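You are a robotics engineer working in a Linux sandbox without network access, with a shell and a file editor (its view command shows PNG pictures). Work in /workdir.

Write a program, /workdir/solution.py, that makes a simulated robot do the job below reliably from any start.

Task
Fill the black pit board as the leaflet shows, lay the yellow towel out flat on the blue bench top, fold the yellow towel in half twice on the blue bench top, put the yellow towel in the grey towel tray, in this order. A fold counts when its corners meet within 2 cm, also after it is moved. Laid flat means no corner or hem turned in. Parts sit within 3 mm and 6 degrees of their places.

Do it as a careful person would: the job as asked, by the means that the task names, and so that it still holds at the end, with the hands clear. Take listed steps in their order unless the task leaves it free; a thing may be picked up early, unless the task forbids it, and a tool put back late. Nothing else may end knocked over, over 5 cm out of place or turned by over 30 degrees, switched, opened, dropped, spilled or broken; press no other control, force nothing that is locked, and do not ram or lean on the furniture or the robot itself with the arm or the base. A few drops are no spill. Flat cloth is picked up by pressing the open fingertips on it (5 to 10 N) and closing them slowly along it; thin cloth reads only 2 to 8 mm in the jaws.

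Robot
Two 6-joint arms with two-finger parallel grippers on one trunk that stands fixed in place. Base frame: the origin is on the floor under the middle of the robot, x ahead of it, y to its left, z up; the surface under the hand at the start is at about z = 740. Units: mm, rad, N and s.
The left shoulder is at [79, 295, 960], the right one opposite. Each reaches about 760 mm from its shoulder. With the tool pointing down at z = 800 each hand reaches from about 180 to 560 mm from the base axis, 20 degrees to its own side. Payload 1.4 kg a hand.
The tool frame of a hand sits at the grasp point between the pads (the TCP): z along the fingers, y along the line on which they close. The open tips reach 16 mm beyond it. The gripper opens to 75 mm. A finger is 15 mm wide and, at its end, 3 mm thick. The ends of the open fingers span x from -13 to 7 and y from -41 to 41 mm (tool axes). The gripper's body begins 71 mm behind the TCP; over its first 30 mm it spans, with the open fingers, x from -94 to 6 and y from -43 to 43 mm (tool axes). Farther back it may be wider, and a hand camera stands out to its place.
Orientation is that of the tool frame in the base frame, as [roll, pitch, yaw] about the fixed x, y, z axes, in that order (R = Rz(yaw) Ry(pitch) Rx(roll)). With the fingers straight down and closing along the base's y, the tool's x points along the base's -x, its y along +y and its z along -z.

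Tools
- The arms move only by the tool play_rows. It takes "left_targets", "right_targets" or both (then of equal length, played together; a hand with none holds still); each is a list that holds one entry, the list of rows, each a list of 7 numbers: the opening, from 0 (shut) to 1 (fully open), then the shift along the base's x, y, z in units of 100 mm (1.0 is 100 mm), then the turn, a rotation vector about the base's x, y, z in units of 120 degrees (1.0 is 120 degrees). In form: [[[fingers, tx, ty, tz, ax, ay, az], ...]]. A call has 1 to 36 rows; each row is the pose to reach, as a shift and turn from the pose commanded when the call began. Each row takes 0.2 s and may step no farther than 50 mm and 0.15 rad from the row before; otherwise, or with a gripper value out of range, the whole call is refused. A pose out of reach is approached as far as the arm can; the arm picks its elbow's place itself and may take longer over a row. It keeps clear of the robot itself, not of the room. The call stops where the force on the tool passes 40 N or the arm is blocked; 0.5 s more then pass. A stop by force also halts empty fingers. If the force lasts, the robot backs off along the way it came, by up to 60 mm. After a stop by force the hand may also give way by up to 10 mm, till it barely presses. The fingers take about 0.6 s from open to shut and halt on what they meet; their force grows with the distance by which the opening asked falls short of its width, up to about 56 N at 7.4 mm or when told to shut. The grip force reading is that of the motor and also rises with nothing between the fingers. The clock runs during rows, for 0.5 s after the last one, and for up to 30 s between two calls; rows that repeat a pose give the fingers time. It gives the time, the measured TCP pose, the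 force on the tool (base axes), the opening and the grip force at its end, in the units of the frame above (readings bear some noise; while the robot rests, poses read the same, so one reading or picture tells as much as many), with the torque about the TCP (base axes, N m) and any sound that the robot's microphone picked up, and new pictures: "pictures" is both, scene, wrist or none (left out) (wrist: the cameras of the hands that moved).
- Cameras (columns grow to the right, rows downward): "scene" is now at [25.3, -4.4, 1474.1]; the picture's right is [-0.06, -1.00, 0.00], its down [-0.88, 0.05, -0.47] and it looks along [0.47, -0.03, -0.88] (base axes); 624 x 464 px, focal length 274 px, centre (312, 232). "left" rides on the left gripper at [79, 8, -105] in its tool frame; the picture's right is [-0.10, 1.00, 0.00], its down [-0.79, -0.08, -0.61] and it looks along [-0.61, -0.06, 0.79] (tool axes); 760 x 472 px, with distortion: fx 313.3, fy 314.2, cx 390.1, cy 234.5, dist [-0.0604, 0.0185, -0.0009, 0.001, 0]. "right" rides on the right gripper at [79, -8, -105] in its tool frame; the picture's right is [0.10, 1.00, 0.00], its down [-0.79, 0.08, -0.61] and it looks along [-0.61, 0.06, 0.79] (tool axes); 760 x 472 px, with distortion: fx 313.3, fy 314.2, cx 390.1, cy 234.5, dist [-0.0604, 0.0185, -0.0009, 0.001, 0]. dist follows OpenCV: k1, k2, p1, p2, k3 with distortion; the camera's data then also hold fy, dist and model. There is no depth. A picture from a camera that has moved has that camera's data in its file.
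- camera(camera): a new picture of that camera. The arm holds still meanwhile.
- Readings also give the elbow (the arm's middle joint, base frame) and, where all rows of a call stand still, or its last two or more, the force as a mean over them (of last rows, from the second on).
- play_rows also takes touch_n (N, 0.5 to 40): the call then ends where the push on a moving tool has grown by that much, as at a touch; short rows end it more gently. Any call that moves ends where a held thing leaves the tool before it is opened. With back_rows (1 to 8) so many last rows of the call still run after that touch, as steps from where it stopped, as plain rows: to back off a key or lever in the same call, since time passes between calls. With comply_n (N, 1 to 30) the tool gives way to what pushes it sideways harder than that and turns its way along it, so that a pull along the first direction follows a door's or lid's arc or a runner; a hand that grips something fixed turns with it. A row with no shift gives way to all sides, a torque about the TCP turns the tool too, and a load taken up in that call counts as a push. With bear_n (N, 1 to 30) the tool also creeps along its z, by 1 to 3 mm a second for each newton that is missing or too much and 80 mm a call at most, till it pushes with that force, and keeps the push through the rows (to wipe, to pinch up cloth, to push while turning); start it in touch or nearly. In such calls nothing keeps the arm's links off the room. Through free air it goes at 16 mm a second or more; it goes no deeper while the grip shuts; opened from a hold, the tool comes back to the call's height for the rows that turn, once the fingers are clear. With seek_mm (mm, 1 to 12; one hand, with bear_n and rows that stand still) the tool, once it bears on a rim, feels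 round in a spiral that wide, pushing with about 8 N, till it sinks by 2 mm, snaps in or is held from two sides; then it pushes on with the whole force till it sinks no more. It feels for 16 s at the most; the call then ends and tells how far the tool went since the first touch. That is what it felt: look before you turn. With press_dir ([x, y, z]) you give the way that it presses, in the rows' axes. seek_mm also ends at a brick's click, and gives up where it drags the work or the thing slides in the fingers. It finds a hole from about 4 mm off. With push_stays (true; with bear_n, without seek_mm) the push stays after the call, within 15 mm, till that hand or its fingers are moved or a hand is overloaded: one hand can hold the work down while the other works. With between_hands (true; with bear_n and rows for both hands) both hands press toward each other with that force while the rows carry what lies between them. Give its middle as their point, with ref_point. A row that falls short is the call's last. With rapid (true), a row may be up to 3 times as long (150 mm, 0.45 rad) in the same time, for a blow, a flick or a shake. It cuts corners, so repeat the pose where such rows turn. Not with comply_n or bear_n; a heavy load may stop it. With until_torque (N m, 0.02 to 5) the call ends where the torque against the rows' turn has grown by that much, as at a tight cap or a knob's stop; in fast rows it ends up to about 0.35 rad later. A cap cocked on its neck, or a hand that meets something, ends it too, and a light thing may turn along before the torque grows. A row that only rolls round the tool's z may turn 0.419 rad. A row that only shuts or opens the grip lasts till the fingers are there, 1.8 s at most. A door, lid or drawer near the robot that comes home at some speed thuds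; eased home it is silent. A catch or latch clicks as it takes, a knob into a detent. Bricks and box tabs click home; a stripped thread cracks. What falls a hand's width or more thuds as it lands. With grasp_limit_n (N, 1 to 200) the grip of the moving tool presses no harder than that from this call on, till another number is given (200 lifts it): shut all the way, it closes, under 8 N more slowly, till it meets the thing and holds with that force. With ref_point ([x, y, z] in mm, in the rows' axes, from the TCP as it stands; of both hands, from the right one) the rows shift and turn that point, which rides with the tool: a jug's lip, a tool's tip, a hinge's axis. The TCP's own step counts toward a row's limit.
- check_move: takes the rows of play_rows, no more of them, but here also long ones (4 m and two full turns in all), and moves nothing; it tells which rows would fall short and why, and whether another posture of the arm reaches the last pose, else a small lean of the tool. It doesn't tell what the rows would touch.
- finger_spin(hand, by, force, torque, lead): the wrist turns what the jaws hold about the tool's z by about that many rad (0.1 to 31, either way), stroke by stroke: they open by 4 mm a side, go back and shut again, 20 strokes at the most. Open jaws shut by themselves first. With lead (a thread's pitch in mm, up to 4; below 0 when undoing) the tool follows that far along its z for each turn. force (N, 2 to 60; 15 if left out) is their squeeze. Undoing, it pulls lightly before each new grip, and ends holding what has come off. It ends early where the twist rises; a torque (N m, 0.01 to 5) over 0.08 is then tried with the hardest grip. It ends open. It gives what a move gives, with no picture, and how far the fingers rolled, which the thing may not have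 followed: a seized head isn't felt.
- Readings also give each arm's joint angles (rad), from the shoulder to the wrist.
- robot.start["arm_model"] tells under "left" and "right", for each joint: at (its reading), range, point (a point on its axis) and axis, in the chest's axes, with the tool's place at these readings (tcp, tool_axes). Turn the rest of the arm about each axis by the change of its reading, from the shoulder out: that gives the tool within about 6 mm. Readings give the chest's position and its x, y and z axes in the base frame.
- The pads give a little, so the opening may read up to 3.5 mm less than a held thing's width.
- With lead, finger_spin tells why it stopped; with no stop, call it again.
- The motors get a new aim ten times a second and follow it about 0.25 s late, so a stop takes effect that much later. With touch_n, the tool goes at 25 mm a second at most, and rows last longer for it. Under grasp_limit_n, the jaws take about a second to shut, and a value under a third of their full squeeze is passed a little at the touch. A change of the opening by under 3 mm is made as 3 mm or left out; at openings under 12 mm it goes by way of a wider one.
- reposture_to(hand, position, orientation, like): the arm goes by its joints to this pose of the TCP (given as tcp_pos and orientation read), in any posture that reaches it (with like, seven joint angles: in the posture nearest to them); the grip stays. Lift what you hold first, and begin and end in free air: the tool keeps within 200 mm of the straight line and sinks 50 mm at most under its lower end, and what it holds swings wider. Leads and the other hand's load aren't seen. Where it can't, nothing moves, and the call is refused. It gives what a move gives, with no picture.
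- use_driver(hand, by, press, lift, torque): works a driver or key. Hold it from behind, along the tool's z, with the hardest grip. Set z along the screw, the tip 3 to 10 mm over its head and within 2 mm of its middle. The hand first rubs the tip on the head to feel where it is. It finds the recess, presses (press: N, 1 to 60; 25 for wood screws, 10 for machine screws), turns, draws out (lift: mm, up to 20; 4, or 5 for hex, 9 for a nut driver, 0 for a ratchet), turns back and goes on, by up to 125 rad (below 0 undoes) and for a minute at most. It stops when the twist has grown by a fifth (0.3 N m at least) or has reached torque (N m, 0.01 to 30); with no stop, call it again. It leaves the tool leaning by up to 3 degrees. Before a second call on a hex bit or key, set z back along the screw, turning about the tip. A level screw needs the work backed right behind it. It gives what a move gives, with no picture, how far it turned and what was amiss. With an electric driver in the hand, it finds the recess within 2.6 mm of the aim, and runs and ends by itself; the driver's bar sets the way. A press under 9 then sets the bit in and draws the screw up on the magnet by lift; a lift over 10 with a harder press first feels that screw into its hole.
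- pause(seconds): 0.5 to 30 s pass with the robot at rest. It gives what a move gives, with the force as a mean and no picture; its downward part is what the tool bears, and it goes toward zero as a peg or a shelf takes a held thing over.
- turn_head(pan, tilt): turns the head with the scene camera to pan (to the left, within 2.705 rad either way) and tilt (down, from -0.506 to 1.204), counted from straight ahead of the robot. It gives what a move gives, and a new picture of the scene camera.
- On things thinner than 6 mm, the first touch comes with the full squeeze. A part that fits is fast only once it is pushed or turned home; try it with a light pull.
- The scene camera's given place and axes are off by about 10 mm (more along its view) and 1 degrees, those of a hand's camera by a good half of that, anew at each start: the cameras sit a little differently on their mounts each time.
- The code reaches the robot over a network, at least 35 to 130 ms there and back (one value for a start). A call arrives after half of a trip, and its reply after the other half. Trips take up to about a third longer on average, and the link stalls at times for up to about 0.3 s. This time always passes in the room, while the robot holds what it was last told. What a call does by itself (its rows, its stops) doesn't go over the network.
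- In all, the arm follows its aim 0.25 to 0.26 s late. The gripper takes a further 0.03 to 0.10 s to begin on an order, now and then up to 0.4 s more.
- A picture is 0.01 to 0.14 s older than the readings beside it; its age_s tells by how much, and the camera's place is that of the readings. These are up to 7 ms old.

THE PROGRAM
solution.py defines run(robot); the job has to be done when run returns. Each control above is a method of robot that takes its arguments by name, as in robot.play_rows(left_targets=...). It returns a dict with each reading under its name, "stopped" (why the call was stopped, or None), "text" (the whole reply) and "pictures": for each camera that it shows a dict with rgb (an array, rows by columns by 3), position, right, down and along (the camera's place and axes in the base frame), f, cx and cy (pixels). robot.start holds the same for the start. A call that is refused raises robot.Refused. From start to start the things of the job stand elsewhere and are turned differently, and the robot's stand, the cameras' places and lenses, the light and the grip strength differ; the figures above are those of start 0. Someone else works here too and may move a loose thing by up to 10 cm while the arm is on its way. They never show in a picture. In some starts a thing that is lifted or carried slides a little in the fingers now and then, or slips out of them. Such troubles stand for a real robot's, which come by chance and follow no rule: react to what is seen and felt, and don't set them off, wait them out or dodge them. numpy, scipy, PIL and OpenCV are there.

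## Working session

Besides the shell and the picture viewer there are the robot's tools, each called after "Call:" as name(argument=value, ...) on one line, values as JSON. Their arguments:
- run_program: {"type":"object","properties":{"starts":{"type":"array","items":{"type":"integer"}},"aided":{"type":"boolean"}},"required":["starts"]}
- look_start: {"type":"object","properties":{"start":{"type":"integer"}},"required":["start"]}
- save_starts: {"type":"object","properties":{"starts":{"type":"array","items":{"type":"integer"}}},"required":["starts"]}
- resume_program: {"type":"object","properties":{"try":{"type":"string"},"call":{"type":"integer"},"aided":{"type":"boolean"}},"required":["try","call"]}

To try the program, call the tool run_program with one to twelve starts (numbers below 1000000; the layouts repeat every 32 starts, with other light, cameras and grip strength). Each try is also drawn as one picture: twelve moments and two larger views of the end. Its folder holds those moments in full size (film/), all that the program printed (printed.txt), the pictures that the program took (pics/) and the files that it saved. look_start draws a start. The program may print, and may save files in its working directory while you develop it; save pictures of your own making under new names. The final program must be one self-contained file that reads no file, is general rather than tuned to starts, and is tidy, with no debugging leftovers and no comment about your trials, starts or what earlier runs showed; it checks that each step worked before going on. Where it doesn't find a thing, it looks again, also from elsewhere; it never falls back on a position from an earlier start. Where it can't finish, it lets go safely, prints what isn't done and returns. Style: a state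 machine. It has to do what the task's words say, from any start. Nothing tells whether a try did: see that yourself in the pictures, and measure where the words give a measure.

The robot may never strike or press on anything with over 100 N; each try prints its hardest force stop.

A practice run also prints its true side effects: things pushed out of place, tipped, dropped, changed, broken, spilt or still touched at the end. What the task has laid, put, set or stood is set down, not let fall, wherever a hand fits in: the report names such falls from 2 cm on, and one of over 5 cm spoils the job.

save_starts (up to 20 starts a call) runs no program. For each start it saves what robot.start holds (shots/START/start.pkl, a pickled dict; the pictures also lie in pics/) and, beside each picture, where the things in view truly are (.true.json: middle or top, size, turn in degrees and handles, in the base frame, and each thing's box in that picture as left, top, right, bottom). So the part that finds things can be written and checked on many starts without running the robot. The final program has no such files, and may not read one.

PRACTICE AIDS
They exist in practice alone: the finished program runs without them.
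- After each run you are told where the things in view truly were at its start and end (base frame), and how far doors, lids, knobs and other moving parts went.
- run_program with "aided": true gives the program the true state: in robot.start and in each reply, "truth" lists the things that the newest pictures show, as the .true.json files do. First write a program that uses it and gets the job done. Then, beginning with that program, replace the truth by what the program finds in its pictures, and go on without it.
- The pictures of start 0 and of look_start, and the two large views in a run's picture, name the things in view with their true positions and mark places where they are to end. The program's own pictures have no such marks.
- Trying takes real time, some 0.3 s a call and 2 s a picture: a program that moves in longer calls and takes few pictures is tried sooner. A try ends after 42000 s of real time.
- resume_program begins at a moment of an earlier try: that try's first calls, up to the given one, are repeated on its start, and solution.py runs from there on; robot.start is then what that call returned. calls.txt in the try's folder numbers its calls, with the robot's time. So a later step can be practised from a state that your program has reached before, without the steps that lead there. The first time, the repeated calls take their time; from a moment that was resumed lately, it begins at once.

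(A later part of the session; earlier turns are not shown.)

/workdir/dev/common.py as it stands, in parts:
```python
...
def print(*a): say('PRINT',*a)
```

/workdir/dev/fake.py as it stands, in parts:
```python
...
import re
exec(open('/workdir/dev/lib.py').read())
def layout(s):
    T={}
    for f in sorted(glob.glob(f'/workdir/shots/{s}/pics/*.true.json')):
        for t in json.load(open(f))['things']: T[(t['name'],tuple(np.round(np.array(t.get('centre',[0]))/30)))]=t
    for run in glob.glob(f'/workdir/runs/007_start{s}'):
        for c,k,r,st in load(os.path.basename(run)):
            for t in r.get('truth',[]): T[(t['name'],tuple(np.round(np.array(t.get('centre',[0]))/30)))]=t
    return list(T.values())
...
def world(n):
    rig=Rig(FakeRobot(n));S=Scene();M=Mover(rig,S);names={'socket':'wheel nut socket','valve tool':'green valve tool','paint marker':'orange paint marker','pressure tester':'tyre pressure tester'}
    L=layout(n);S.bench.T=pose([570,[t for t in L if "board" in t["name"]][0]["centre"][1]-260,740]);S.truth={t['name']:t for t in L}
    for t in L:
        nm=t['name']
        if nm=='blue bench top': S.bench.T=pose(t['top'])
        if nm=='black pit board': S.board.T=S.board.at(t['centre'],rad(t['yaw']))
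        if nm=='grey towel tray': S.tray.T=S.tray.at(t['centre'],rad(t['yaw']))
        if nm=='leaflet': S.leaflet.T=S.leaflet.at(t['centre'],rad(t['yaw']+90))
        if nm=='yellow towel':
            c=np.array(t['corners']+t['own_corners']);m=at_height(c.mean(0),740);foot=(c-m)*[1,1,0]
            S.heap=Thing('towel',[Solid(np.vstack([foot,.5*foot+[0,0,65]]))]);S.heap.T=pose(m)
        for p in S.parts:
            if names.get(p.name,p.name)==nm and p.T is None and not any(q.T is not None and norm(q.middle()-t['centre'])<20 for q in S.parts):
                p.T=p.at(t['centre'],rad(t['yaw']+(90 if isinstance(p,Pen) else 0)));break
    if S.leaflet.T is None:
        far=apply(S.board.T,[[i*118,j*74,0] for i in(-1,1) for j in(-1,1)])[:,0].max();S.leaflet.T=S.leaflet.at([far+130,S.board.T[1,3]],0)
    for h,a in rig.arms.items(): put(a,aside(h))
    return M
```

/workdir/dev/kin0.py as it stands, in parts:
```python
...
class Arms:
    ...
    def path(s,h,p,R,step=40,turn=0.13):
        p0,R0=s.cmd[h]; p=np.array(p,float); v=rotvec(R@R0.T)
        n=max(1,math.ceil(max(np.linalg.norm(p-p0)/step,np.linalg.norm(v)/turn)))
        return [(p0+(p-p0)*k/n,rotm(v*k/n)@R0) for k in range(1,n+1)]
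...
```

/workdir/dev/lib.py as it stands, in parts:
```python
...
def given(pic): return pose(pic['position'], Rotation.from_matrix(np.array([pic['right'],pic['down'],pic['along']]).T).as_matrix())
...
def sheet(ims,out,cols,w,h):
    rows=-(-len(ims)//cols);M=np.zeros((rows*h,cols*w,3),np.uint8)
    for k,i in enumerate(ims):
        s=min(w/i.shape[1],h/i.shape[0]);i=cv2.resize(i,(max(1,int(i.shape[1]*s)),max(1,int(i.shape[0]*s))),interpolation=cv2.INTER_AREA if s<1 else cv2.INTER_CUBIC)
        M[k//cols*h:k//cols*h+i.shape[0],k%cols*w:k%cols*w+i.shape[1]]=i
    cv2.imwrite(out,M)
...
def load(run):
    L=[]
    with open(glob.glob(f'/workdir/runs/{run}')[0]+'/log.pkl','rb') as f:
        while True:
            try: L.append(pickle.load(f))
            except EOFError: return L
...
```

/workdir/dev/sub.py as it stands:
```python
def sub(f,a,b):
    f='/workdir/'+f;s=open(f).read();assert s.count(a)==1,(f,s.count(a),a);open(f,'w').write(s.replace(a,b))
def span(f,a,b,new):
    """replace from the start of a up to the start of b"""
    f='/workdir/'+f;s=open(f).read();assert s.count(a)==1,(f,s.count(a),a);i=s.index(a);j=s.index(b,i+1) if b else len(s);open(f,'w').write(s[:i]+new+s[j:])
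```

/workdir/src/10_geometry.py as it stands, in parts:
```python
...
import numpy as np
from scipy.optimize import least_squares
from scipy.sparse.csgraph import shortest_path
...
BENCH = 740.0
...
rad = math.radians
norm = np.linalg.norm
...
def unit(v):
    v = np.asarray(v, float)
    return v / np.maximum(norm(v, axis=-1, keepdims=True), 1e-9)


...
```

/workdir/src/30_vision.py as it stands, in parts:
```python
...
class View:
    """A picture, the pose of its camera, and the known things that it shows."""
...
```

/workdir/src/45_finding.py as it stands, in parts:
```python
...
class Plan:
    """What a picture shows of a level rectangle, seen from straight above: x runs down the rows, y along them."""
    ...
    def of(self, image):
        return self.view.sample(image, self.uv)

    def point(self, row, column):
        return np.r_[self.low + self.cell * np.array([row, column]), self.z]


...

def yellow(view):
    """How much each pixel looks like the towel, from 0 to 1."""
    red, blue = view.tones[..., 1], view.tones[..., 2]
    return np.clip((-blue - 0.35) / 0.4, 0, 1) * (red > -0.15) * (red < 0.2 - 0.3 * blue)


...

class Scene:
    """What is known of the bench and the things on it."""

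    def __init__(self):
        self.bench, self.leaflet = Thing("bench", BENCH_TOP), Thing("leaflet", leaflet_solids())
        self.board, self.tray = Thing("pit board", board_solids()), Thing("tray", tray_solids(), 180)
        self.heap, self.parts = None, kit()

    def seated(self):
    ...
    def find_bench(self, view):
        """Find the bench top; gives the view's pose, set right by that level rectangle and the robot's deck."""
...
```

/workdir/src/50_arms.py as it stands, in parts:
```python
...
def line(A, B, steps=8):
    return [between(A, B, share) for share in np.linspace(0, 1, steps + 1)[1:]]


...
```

View /workdir/tmp/a.png

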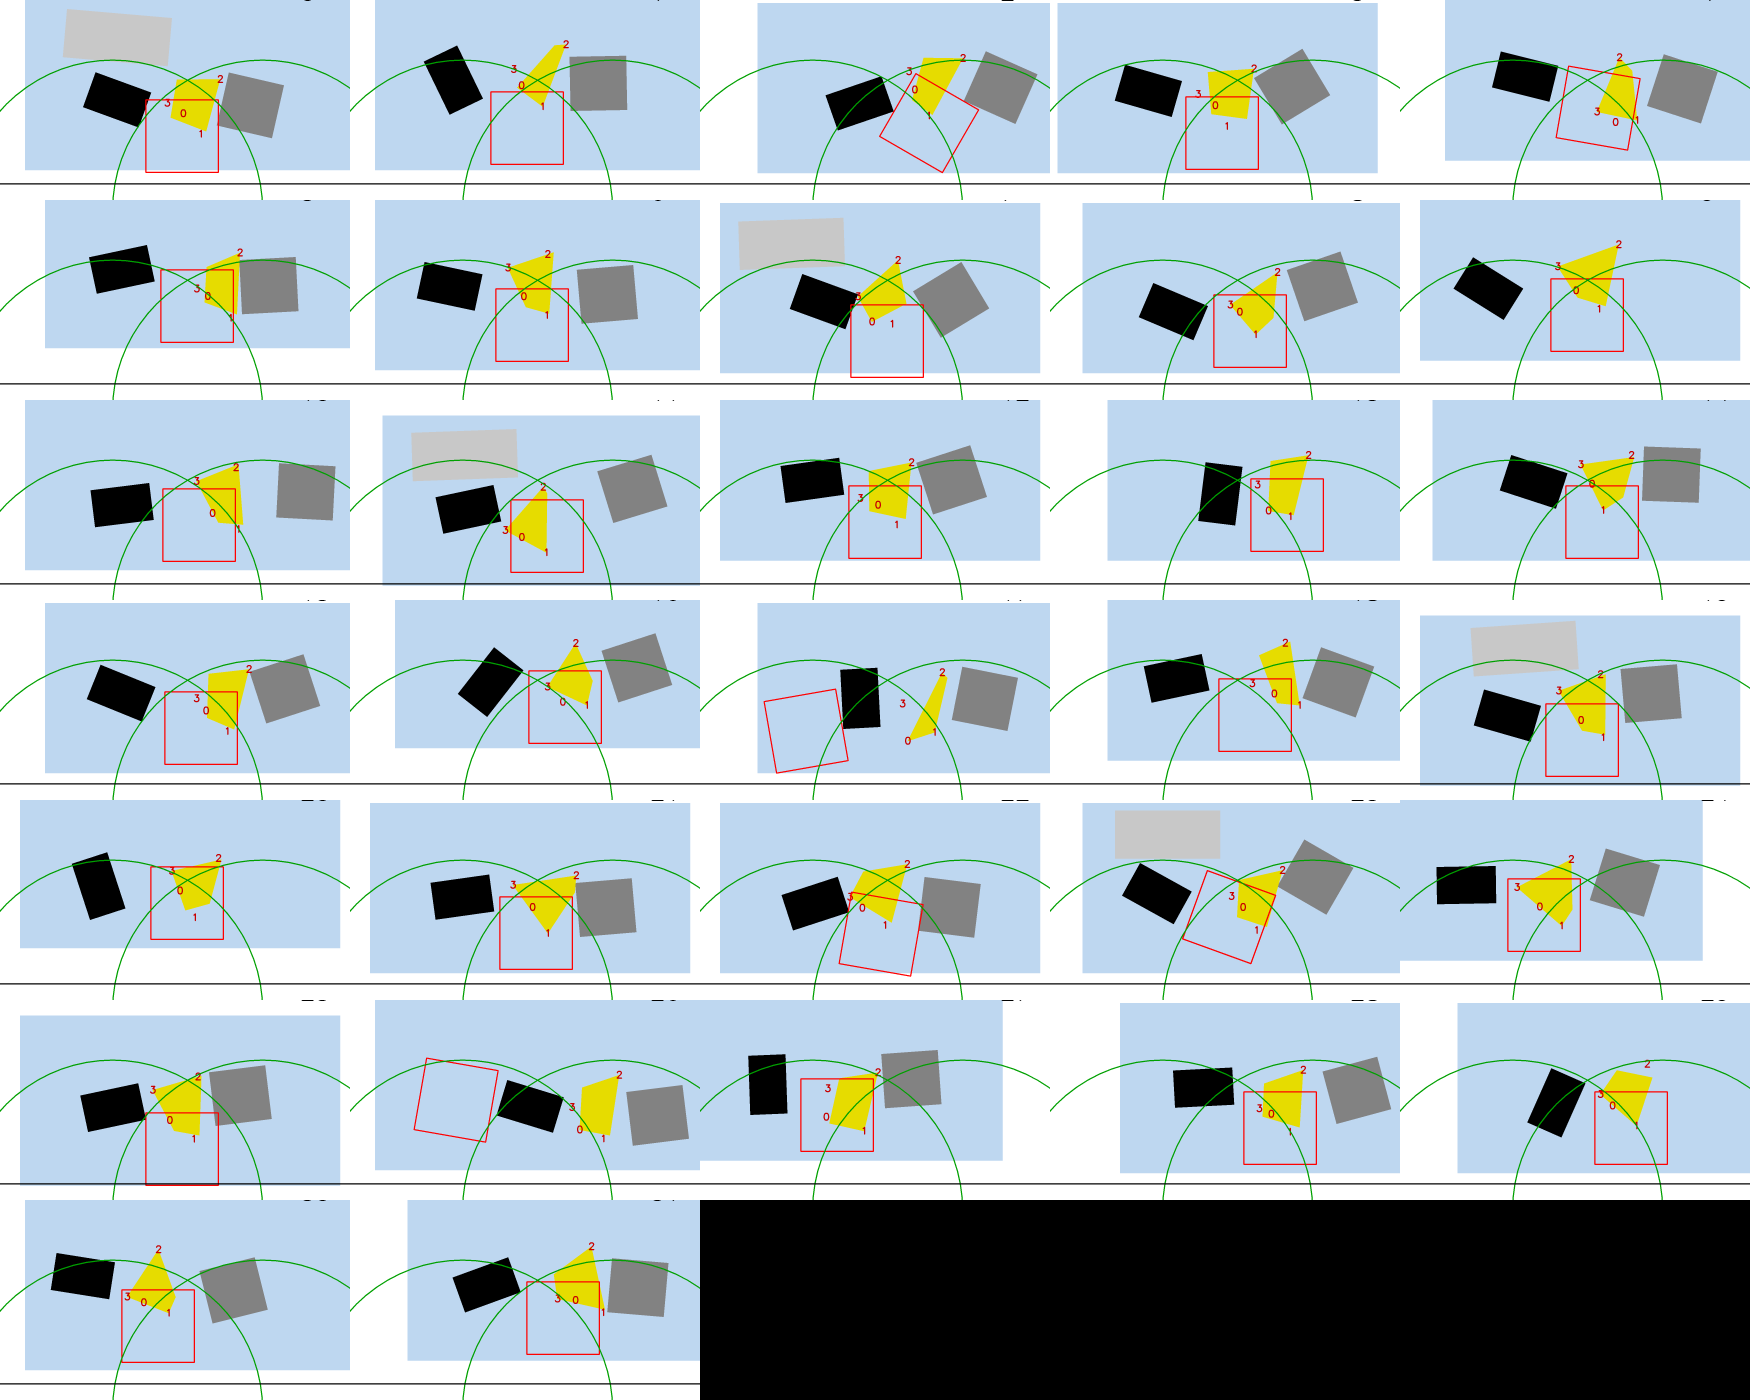

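```bash
cd /workdir
cat > src/47_towel_sight.py <<'E'
# ---------------------------------------------------------------- seeing the towel

SHEET = 296.0
PACE = 2.0


def yellow(view):
    """How much each pixel looks like the towel, from 0 to 1."""
    red, blue = view.tones[..., 1], view.tones[..., 2]
    return np.clip((-blue - 0.15) / 0.5, 0, 1) * (red > -0.15) * (red < 0.2 - 0.3 * blue)


def area(polygon):
    return cv2.contourArea(polygon[:, :2].astype(np.float32))


class Patch:
    """The rim of the towel as a picture shows it: evenly spaced points, with the cloth to their left."""

    def __init__(self, ring):
        ring = ring[:: 1 if cv2.contourArea(ring[:, :2].astype(np.float32), True) > 0 else -1]
        ring = gaussian_filter1d(ring, 1.5, axis=0, mode="wrap")
        run = np.r_[0, np.cumsum(norm(np.roll(ring, -1, 0) - ring, axis=1))]
        s = np.arange(0, run[-1], PACE)
        self.rim = np.c_[np.interp(s, run[:-1], ring[:, 0]), np.interp(s, run[:-1], ring[:, 1]), np.full(len(s), BENCH)]
        self.area = area(self.rim)
        moments = cv2.moments(self.rim[:, :2].astype(np.float32))
        self.middle = np.array([moments["m10"] / moments["m00"], moments["m01"] / moments["m00"], BENCH])

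    @staticmethod
    def seen(view, low, high, z=BENCH + 4, cell=1.5):
        """The largest yellow patch within a rectangle, or None."""
        plan = Plan(view, low, high, z, cell)
        mask = ((plan.of(yellow(view).astype(np.float32)) > 0.5) & plan.seen).astype(np.uint8)
        mask = cv2.morphologyEx(mask, cv2.MORPH_OPEN, np.ones((3, 3)))
        rings = cv2.findContours(mask, cv2.RETR_EXTERNAL, cv2.CHAIN_APPROX_NONE)[0]
        ring = max((plan.points[ring[:, 0, 1], ring[:, 0, 0]] for ring in rings), key=area, default=None)
        return Patch(ring) if ring is not None and area(ring) > 2500 else None

    def depth(self, point):
        """How far a point lies inside the rim."""
        return cv2.pointPolygonTest(self.rim[:, :2].astype(np.float32), (float(point[0]), float(point[1])), True)

    def turns(self, near, far):
        """How far the rim turns to the left at each point, judged by the stretches from near to far on both sides."""
        near, far = int(near / PACE), int(far / PACE)
        before = np.roll(self.rim, near, 0) - np.roll(self.rim, far, 0)
        after = np.roll(self.rim, -far, 0) - np.roll(self.rim, -near, 0)
        return np.arctan2(np.cross(before, after)[:, 2], (before * after).sum(1))

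    def tips(self):
        """The indices of the rim's pointed places."""
        turns = self.turns(0, 16)
        return np.flatnonzero((turns == maximum_filter1d(turns, 15, mode="wrap")) & (turns > rad(40)))

    def inward(self, k):
        """The direction from a pointed place into the cloth."""
        return unit(self.rim[(k + 15) % len(self.rim)] + self.rim[k - 15] - 2 * self.rim[k])

    def hems(self):
        """Stretches of the rim that may be a whole hem, as (doubt, first index, last index), the likeliest first."""
        sharp, bends, choices = self.turns(0, 12), self.turns(0, 22), []
        for a, b in itertools.permutations(self.tips(), 2):
            stretch = np.arange(a, a + (b - a) % len(self.rim)) % len(self.rim)
            length, chord = len(stretch) * PACE, norm(self.rim[b] - self.rim[a])
            if 120 < chord < SHEET + 15 and length < 1.5 * SHEET:
                doubt = abs(length - SHEET + 12) / 30 + (length - chord) / 60 + (bends[stretch[12:-12]] ** 2).mean() * 6
                choices.append((doubt + sum(max(0, rad(75) - sharp[k]) for k in (a, b)) * 4, a, b))
        return sorted(choices)
E
python - <<'E'
exec(open('/workdir/dev/sub.py').read())
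span('src/45_finding.py',"def yellow(view):","class Scene:","")
sub('src/10_geometry.py',"from scipy.optimize","from scipy.ndimage import gaussian_filter1d, maximum_filter1d\nfrom scipy.optimize")
E
cat > tmp/heaps.py <<'E'
exec(open('/workdir/dev/fake.py').read())
H={}
for run in sorted(glob.glob('runs/01[345]*')+glob.glob('runs/007*')):
    n=int(run.split('start')[1]);Lg=load(os.path.basename(run))
    e=[r for c,k,r,st in Lg if 'scene' in r.get('pictures',{})][-1 if '007' in run else 1]
    H[n]=(e['pictures']['scene'],[t for t in layout(n%32) if t['name']=='yellow towel'][0],True)
for n in range(32):
    if not any(k%32==n for k in H): H[n]=(pickle.load(open(f'shots/{n}/start.pkl','rb'))['pictures']['scene'],[t for t in layout(n) if t['name']=='yellow towel'][0],False)
for n,(p,t,parked_) in list(H.items()):
    v=View(p,given(p))
    try: T=Scene().find_bench(v)
    except Trouble: T=v.T
    H[n]=(p,t,parked_,T)
pickle.dump(H,open('tmp/heaps.pkl','wb'));print(sorted(k%32 for k in H if not H[k][2]))
E
python tmp/heaps.py; cat > tmp/hem.py <<'E'
exec(open('/workdir/dev/lib.py').read())
H=pickle.load(open('tmp/heaps.pkl','rb'));ims=[];done=set();bad=[]
for n,(p,t,pk,T) in sorted(H.items(),key=lambda a:a[0]%32):
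    v=View(p,T);c=np.array(t['own_corners']);P=Patch.seen(v,(180,-600),(900,500));m=np.array(t['centre'])
    hs=P.hems();e=[norm(P.rim[k][:2]-c[j][:2]) for k,j in zip(hs[0][1:],(1,2))] if hs else [99,99]
    if max(e)>14: bad.append((n,pk))
    if n%32 in done and max(e)<14: continue
    done.add(n%32);pl=Plan(v,m[:2]-[170,150],m[:2]+[190,150],744,1.0);im=np.ascontiguousarray(pl.of(v.rgb)[::-1,::-1,::-1].astype(np.uint8));X=lambda q:(int(m[1]+150-q[1]),int(m[0]+190-q[0]))
    for k in P.tips(): cv2.circle(im,X(P.rim[k]),3,(255,0,255),-1)
    for q in c[1:3]: cv2.circle(im,X(q),8,(0,255,0),1)
    if hs: cv2.line(im,X(P.rim[hs[0][1]]),X(P.rim[hs[0][2]]),(0,0,255),1)
    cv2.putText(im,'%d%s %s'%(n%32,'' if pk else '*',' '.join('%.1f'%h[0] for h in hs[:2])),(4,20),0,.7,(255,255,255),2);ims.append(im)
print(bad);sheet(ims[:36],'tmp/a.png',9,200,240)
E
python tmp/hem.py
```

```text
[2, 3, 8, 12, 14, 15, 18, 19, 21, 22, 23, 24, 28, 31]
[(0, True), (2, False), (3, False), (132, True), (6, True), (8, False), (10, True), (74, True), (106, True), (170, True), (12, False), (14, False), (15, False), (17, True), (209, True), (18, False), (19, False), (21, False), (22, False), (23, False), (24, False), (153, True), (28, False), (31, False)]
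```

View /workdir/tmp/a.png

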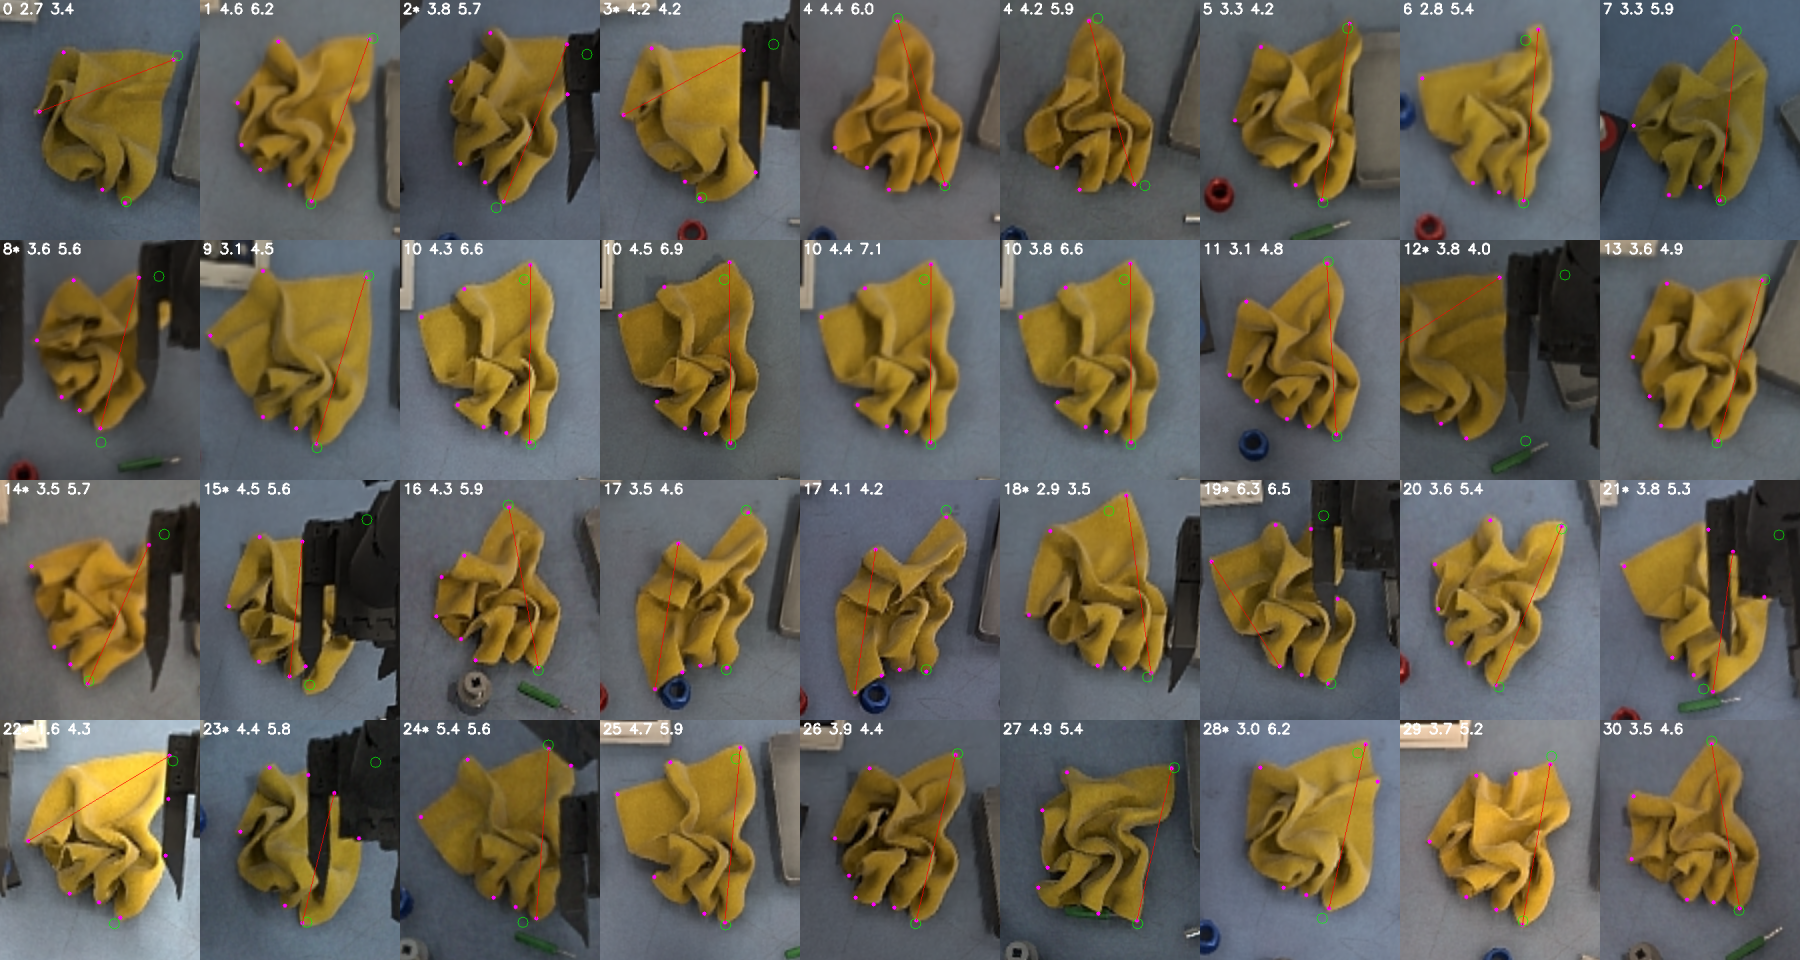

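```bash
cd /workdir; ls; wc -l src/*; cat src/00* src/10_geometry.py src/20_kinematics.py
```

```text
dev
pics
runs
shots
solution.py
src
start0
tmp
  107 src/10_geometry.py
   43 src/20_kinematics.py
  257 src/30_vision.py
  159 src/40_models.py
  207 src/45_finding.py
   69 src/47_towel_sight.py
  243 src/50_arms.py
  222 src/60_moving.py
  410 src/70_parts.py
  110 src/90_job.py
 1827 total
import collections
import copy
import itertools
import math

import cv2
import numpy as np
from scipy.ndimage import gaussian_filter1d, maximum_filter1d
from scipy.optimize import least_squares
from scipy.sparse.csgraph import shortest_path
from scipy.spatial import ConvexHull
from scipy.spatial.distance import cdist
from scipy.spatial.transform import Rotation

BENCH = 740.0
BENCH_HALF = np.array([350.0, 650.0])
SIDE = {"left": 1, "right": -1}
OTHER = {"left": "right", "right": "left"}
UP = np.array([0.0, 0.0, 1.0])
rad = math.radians
norm = np.linalg.norm
inv = np.linalg.inv


class Trouble(Exception):
    """A step has not worked; the state machine decides what follows."""


# ---------------------------------------------------------------- geometry


def rx(a):
    c, s = math.cos(a), math.sin(a)
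    return np.array([[1, 0, 0], [0, c, -s], [0, s, c]])


def ry(a):
    c, s = math.cos(a), math.sin(a)
    return np.array([[c, 0, s], [0, 1, 0], [-s, 0, c]])


def rz(a):
    c, s = math.cos(a), math.sin(a)
    return np.array([[c, -s, 0], [s, c, 0], [0, 0, 1]])


def rotm(vector):
    return cv2.Rodrigues(np.array(vector, float))[0]


def rotvec(R):
    return Rotation.from_matrix(R).as_rotvec()


def pose(p=(0, 0, 0), R=None):
    T = np.eye(4)
    T[:3, 3] = p
    if R is not None:
        T[:3, :3] = R
    return T


def apply(T, points):
    return np.asarray(points, float) @ T[:3, :3].T + T[:3, 3]


def shifted(T, by):
    return pose(T[:3, 3] + by, T[:3, :3])


def nudged(T, d):
    """T after a small shift d[:3] and turn d[3:], both in its own axes."""
    return T @ pose(d[:3], rotm(d[3:]))


def offset(A, B):
    """The d for which nudged(A, d) is B."""
    E = inv(A) @ B
    return np.r_[E[:3, 3], rotvec(E[:3, :3])]


def unit(v):
    v = np.asarray(v, float)
    return v / np.maximum(norm(v, axis=-1, keepdims=True), 1e-9)


def wrap(angle, period=2 * math.pi):
    return (angle + period / 2) % period - period / 2


def bearing(v):
    return math.atan2(v[1], v[0])


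def level(angle):
    return np.array([math.cos(angle), math.sin(angle), 0.0])


def at_height(p, z):
    return np.array([p[0], p[1], z], float)


def tool(p, heading, lean=0.0):
    """Tool pose with a level closing line; the fingers lean along heading, away from the camera."""
    return pose(p, rz(heading) @ ry(math.pi - lean))


# ---------------------------------------------------------------- arm kinematics

UPPER_ARM, FOREARM, BEND = 264.0, math.hypot(60, 245), math.atan2(60, 245)
LINKS = np.array([[20, 0, 0], [0, 0, 264], [-60, 0, 245], [0, 0, 74.1], [0, 0, 0], [44, 0, 166.3]], float)
LOWEST = np.array([-1.9, -1.536, 0.3, -1.536, -1.536, -2.059])
HIGHEST = np.array([1.9, 2.059, 3.054, 1.536, 1.536, 2.059])


def shoulder(hand):
    return np.array([60.0, 300.0 * SIDE[hand], 960.0])


def frames(hand, angles):
    """The frame at the end of each link; the last is the tool's."""
    T, result = pose(shoulder(hand)), []
    for turn, angle, link in zip((rz, ry, ry, ry, rx, rz), angles, LINKS):
        T = T @ pose(R=turn(angle)) @ pose(link)
        result.append(T)
    return result


def angles_for(hand, T):
    """Joint angles for a tool pose with the elbow up; the elbow is negative where it is too far."""
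    wrist = apply(T, -LINKS[5]) - shoulder(hand)
    swing = bearing(wrist)
    M = rz(-swing) @ T[:3, :3]
    pitch = wrap(math.atan2(M[0, 2], M[2, 2]) - math.pi) + math.pi
    out = math.hypot(*wrist[:2]) - 20 - LINKS[3, 2] * math.sin(pitch)
    up = wrist[2] - LINKS[3, 2] * math.cos(pitch)
    cosine = (out**2 + up**2 - UPPER_ARM**2 - FOREARM**2) / (2 * UPPER_ARM * FOREARM)
    fold = math.acos(max(cosine, -1)) if cosine <= 1 else 0.0
    lift = math.atan2(out, up) - math.atan2(FOREARM * math.sin(fold), UPPER_ARM + FOREARM * math.cos(fold))
    elbow = fold + BEND if cosine <= 1 else 1 - cosine
    yaw = math.asin(min(1, max(-1, -M[1, 2])))
    return np.array([swing, lift, elbow, pitch - lift - fold - BEND, yaw, math.atan2(M[1, 0], M[1, 1])])


def weight_torques(angles):
    """The torque of the arm's own weight on the shoulder, the elbow and the wrist (N m)."""
    upper, fore, hand = np.cumsum(angles[1:4])
    wrist = (1.0 + 0.49 * math.cos(angles[4])) * math.sin(hand)
    elbow = wrist + 5.2 * math.sin(fore - BEND)
    return np.array([elbow + 8.5 * math.sin(upper), elbow, wrist])cat: 'src/00*': No such file or directory
```

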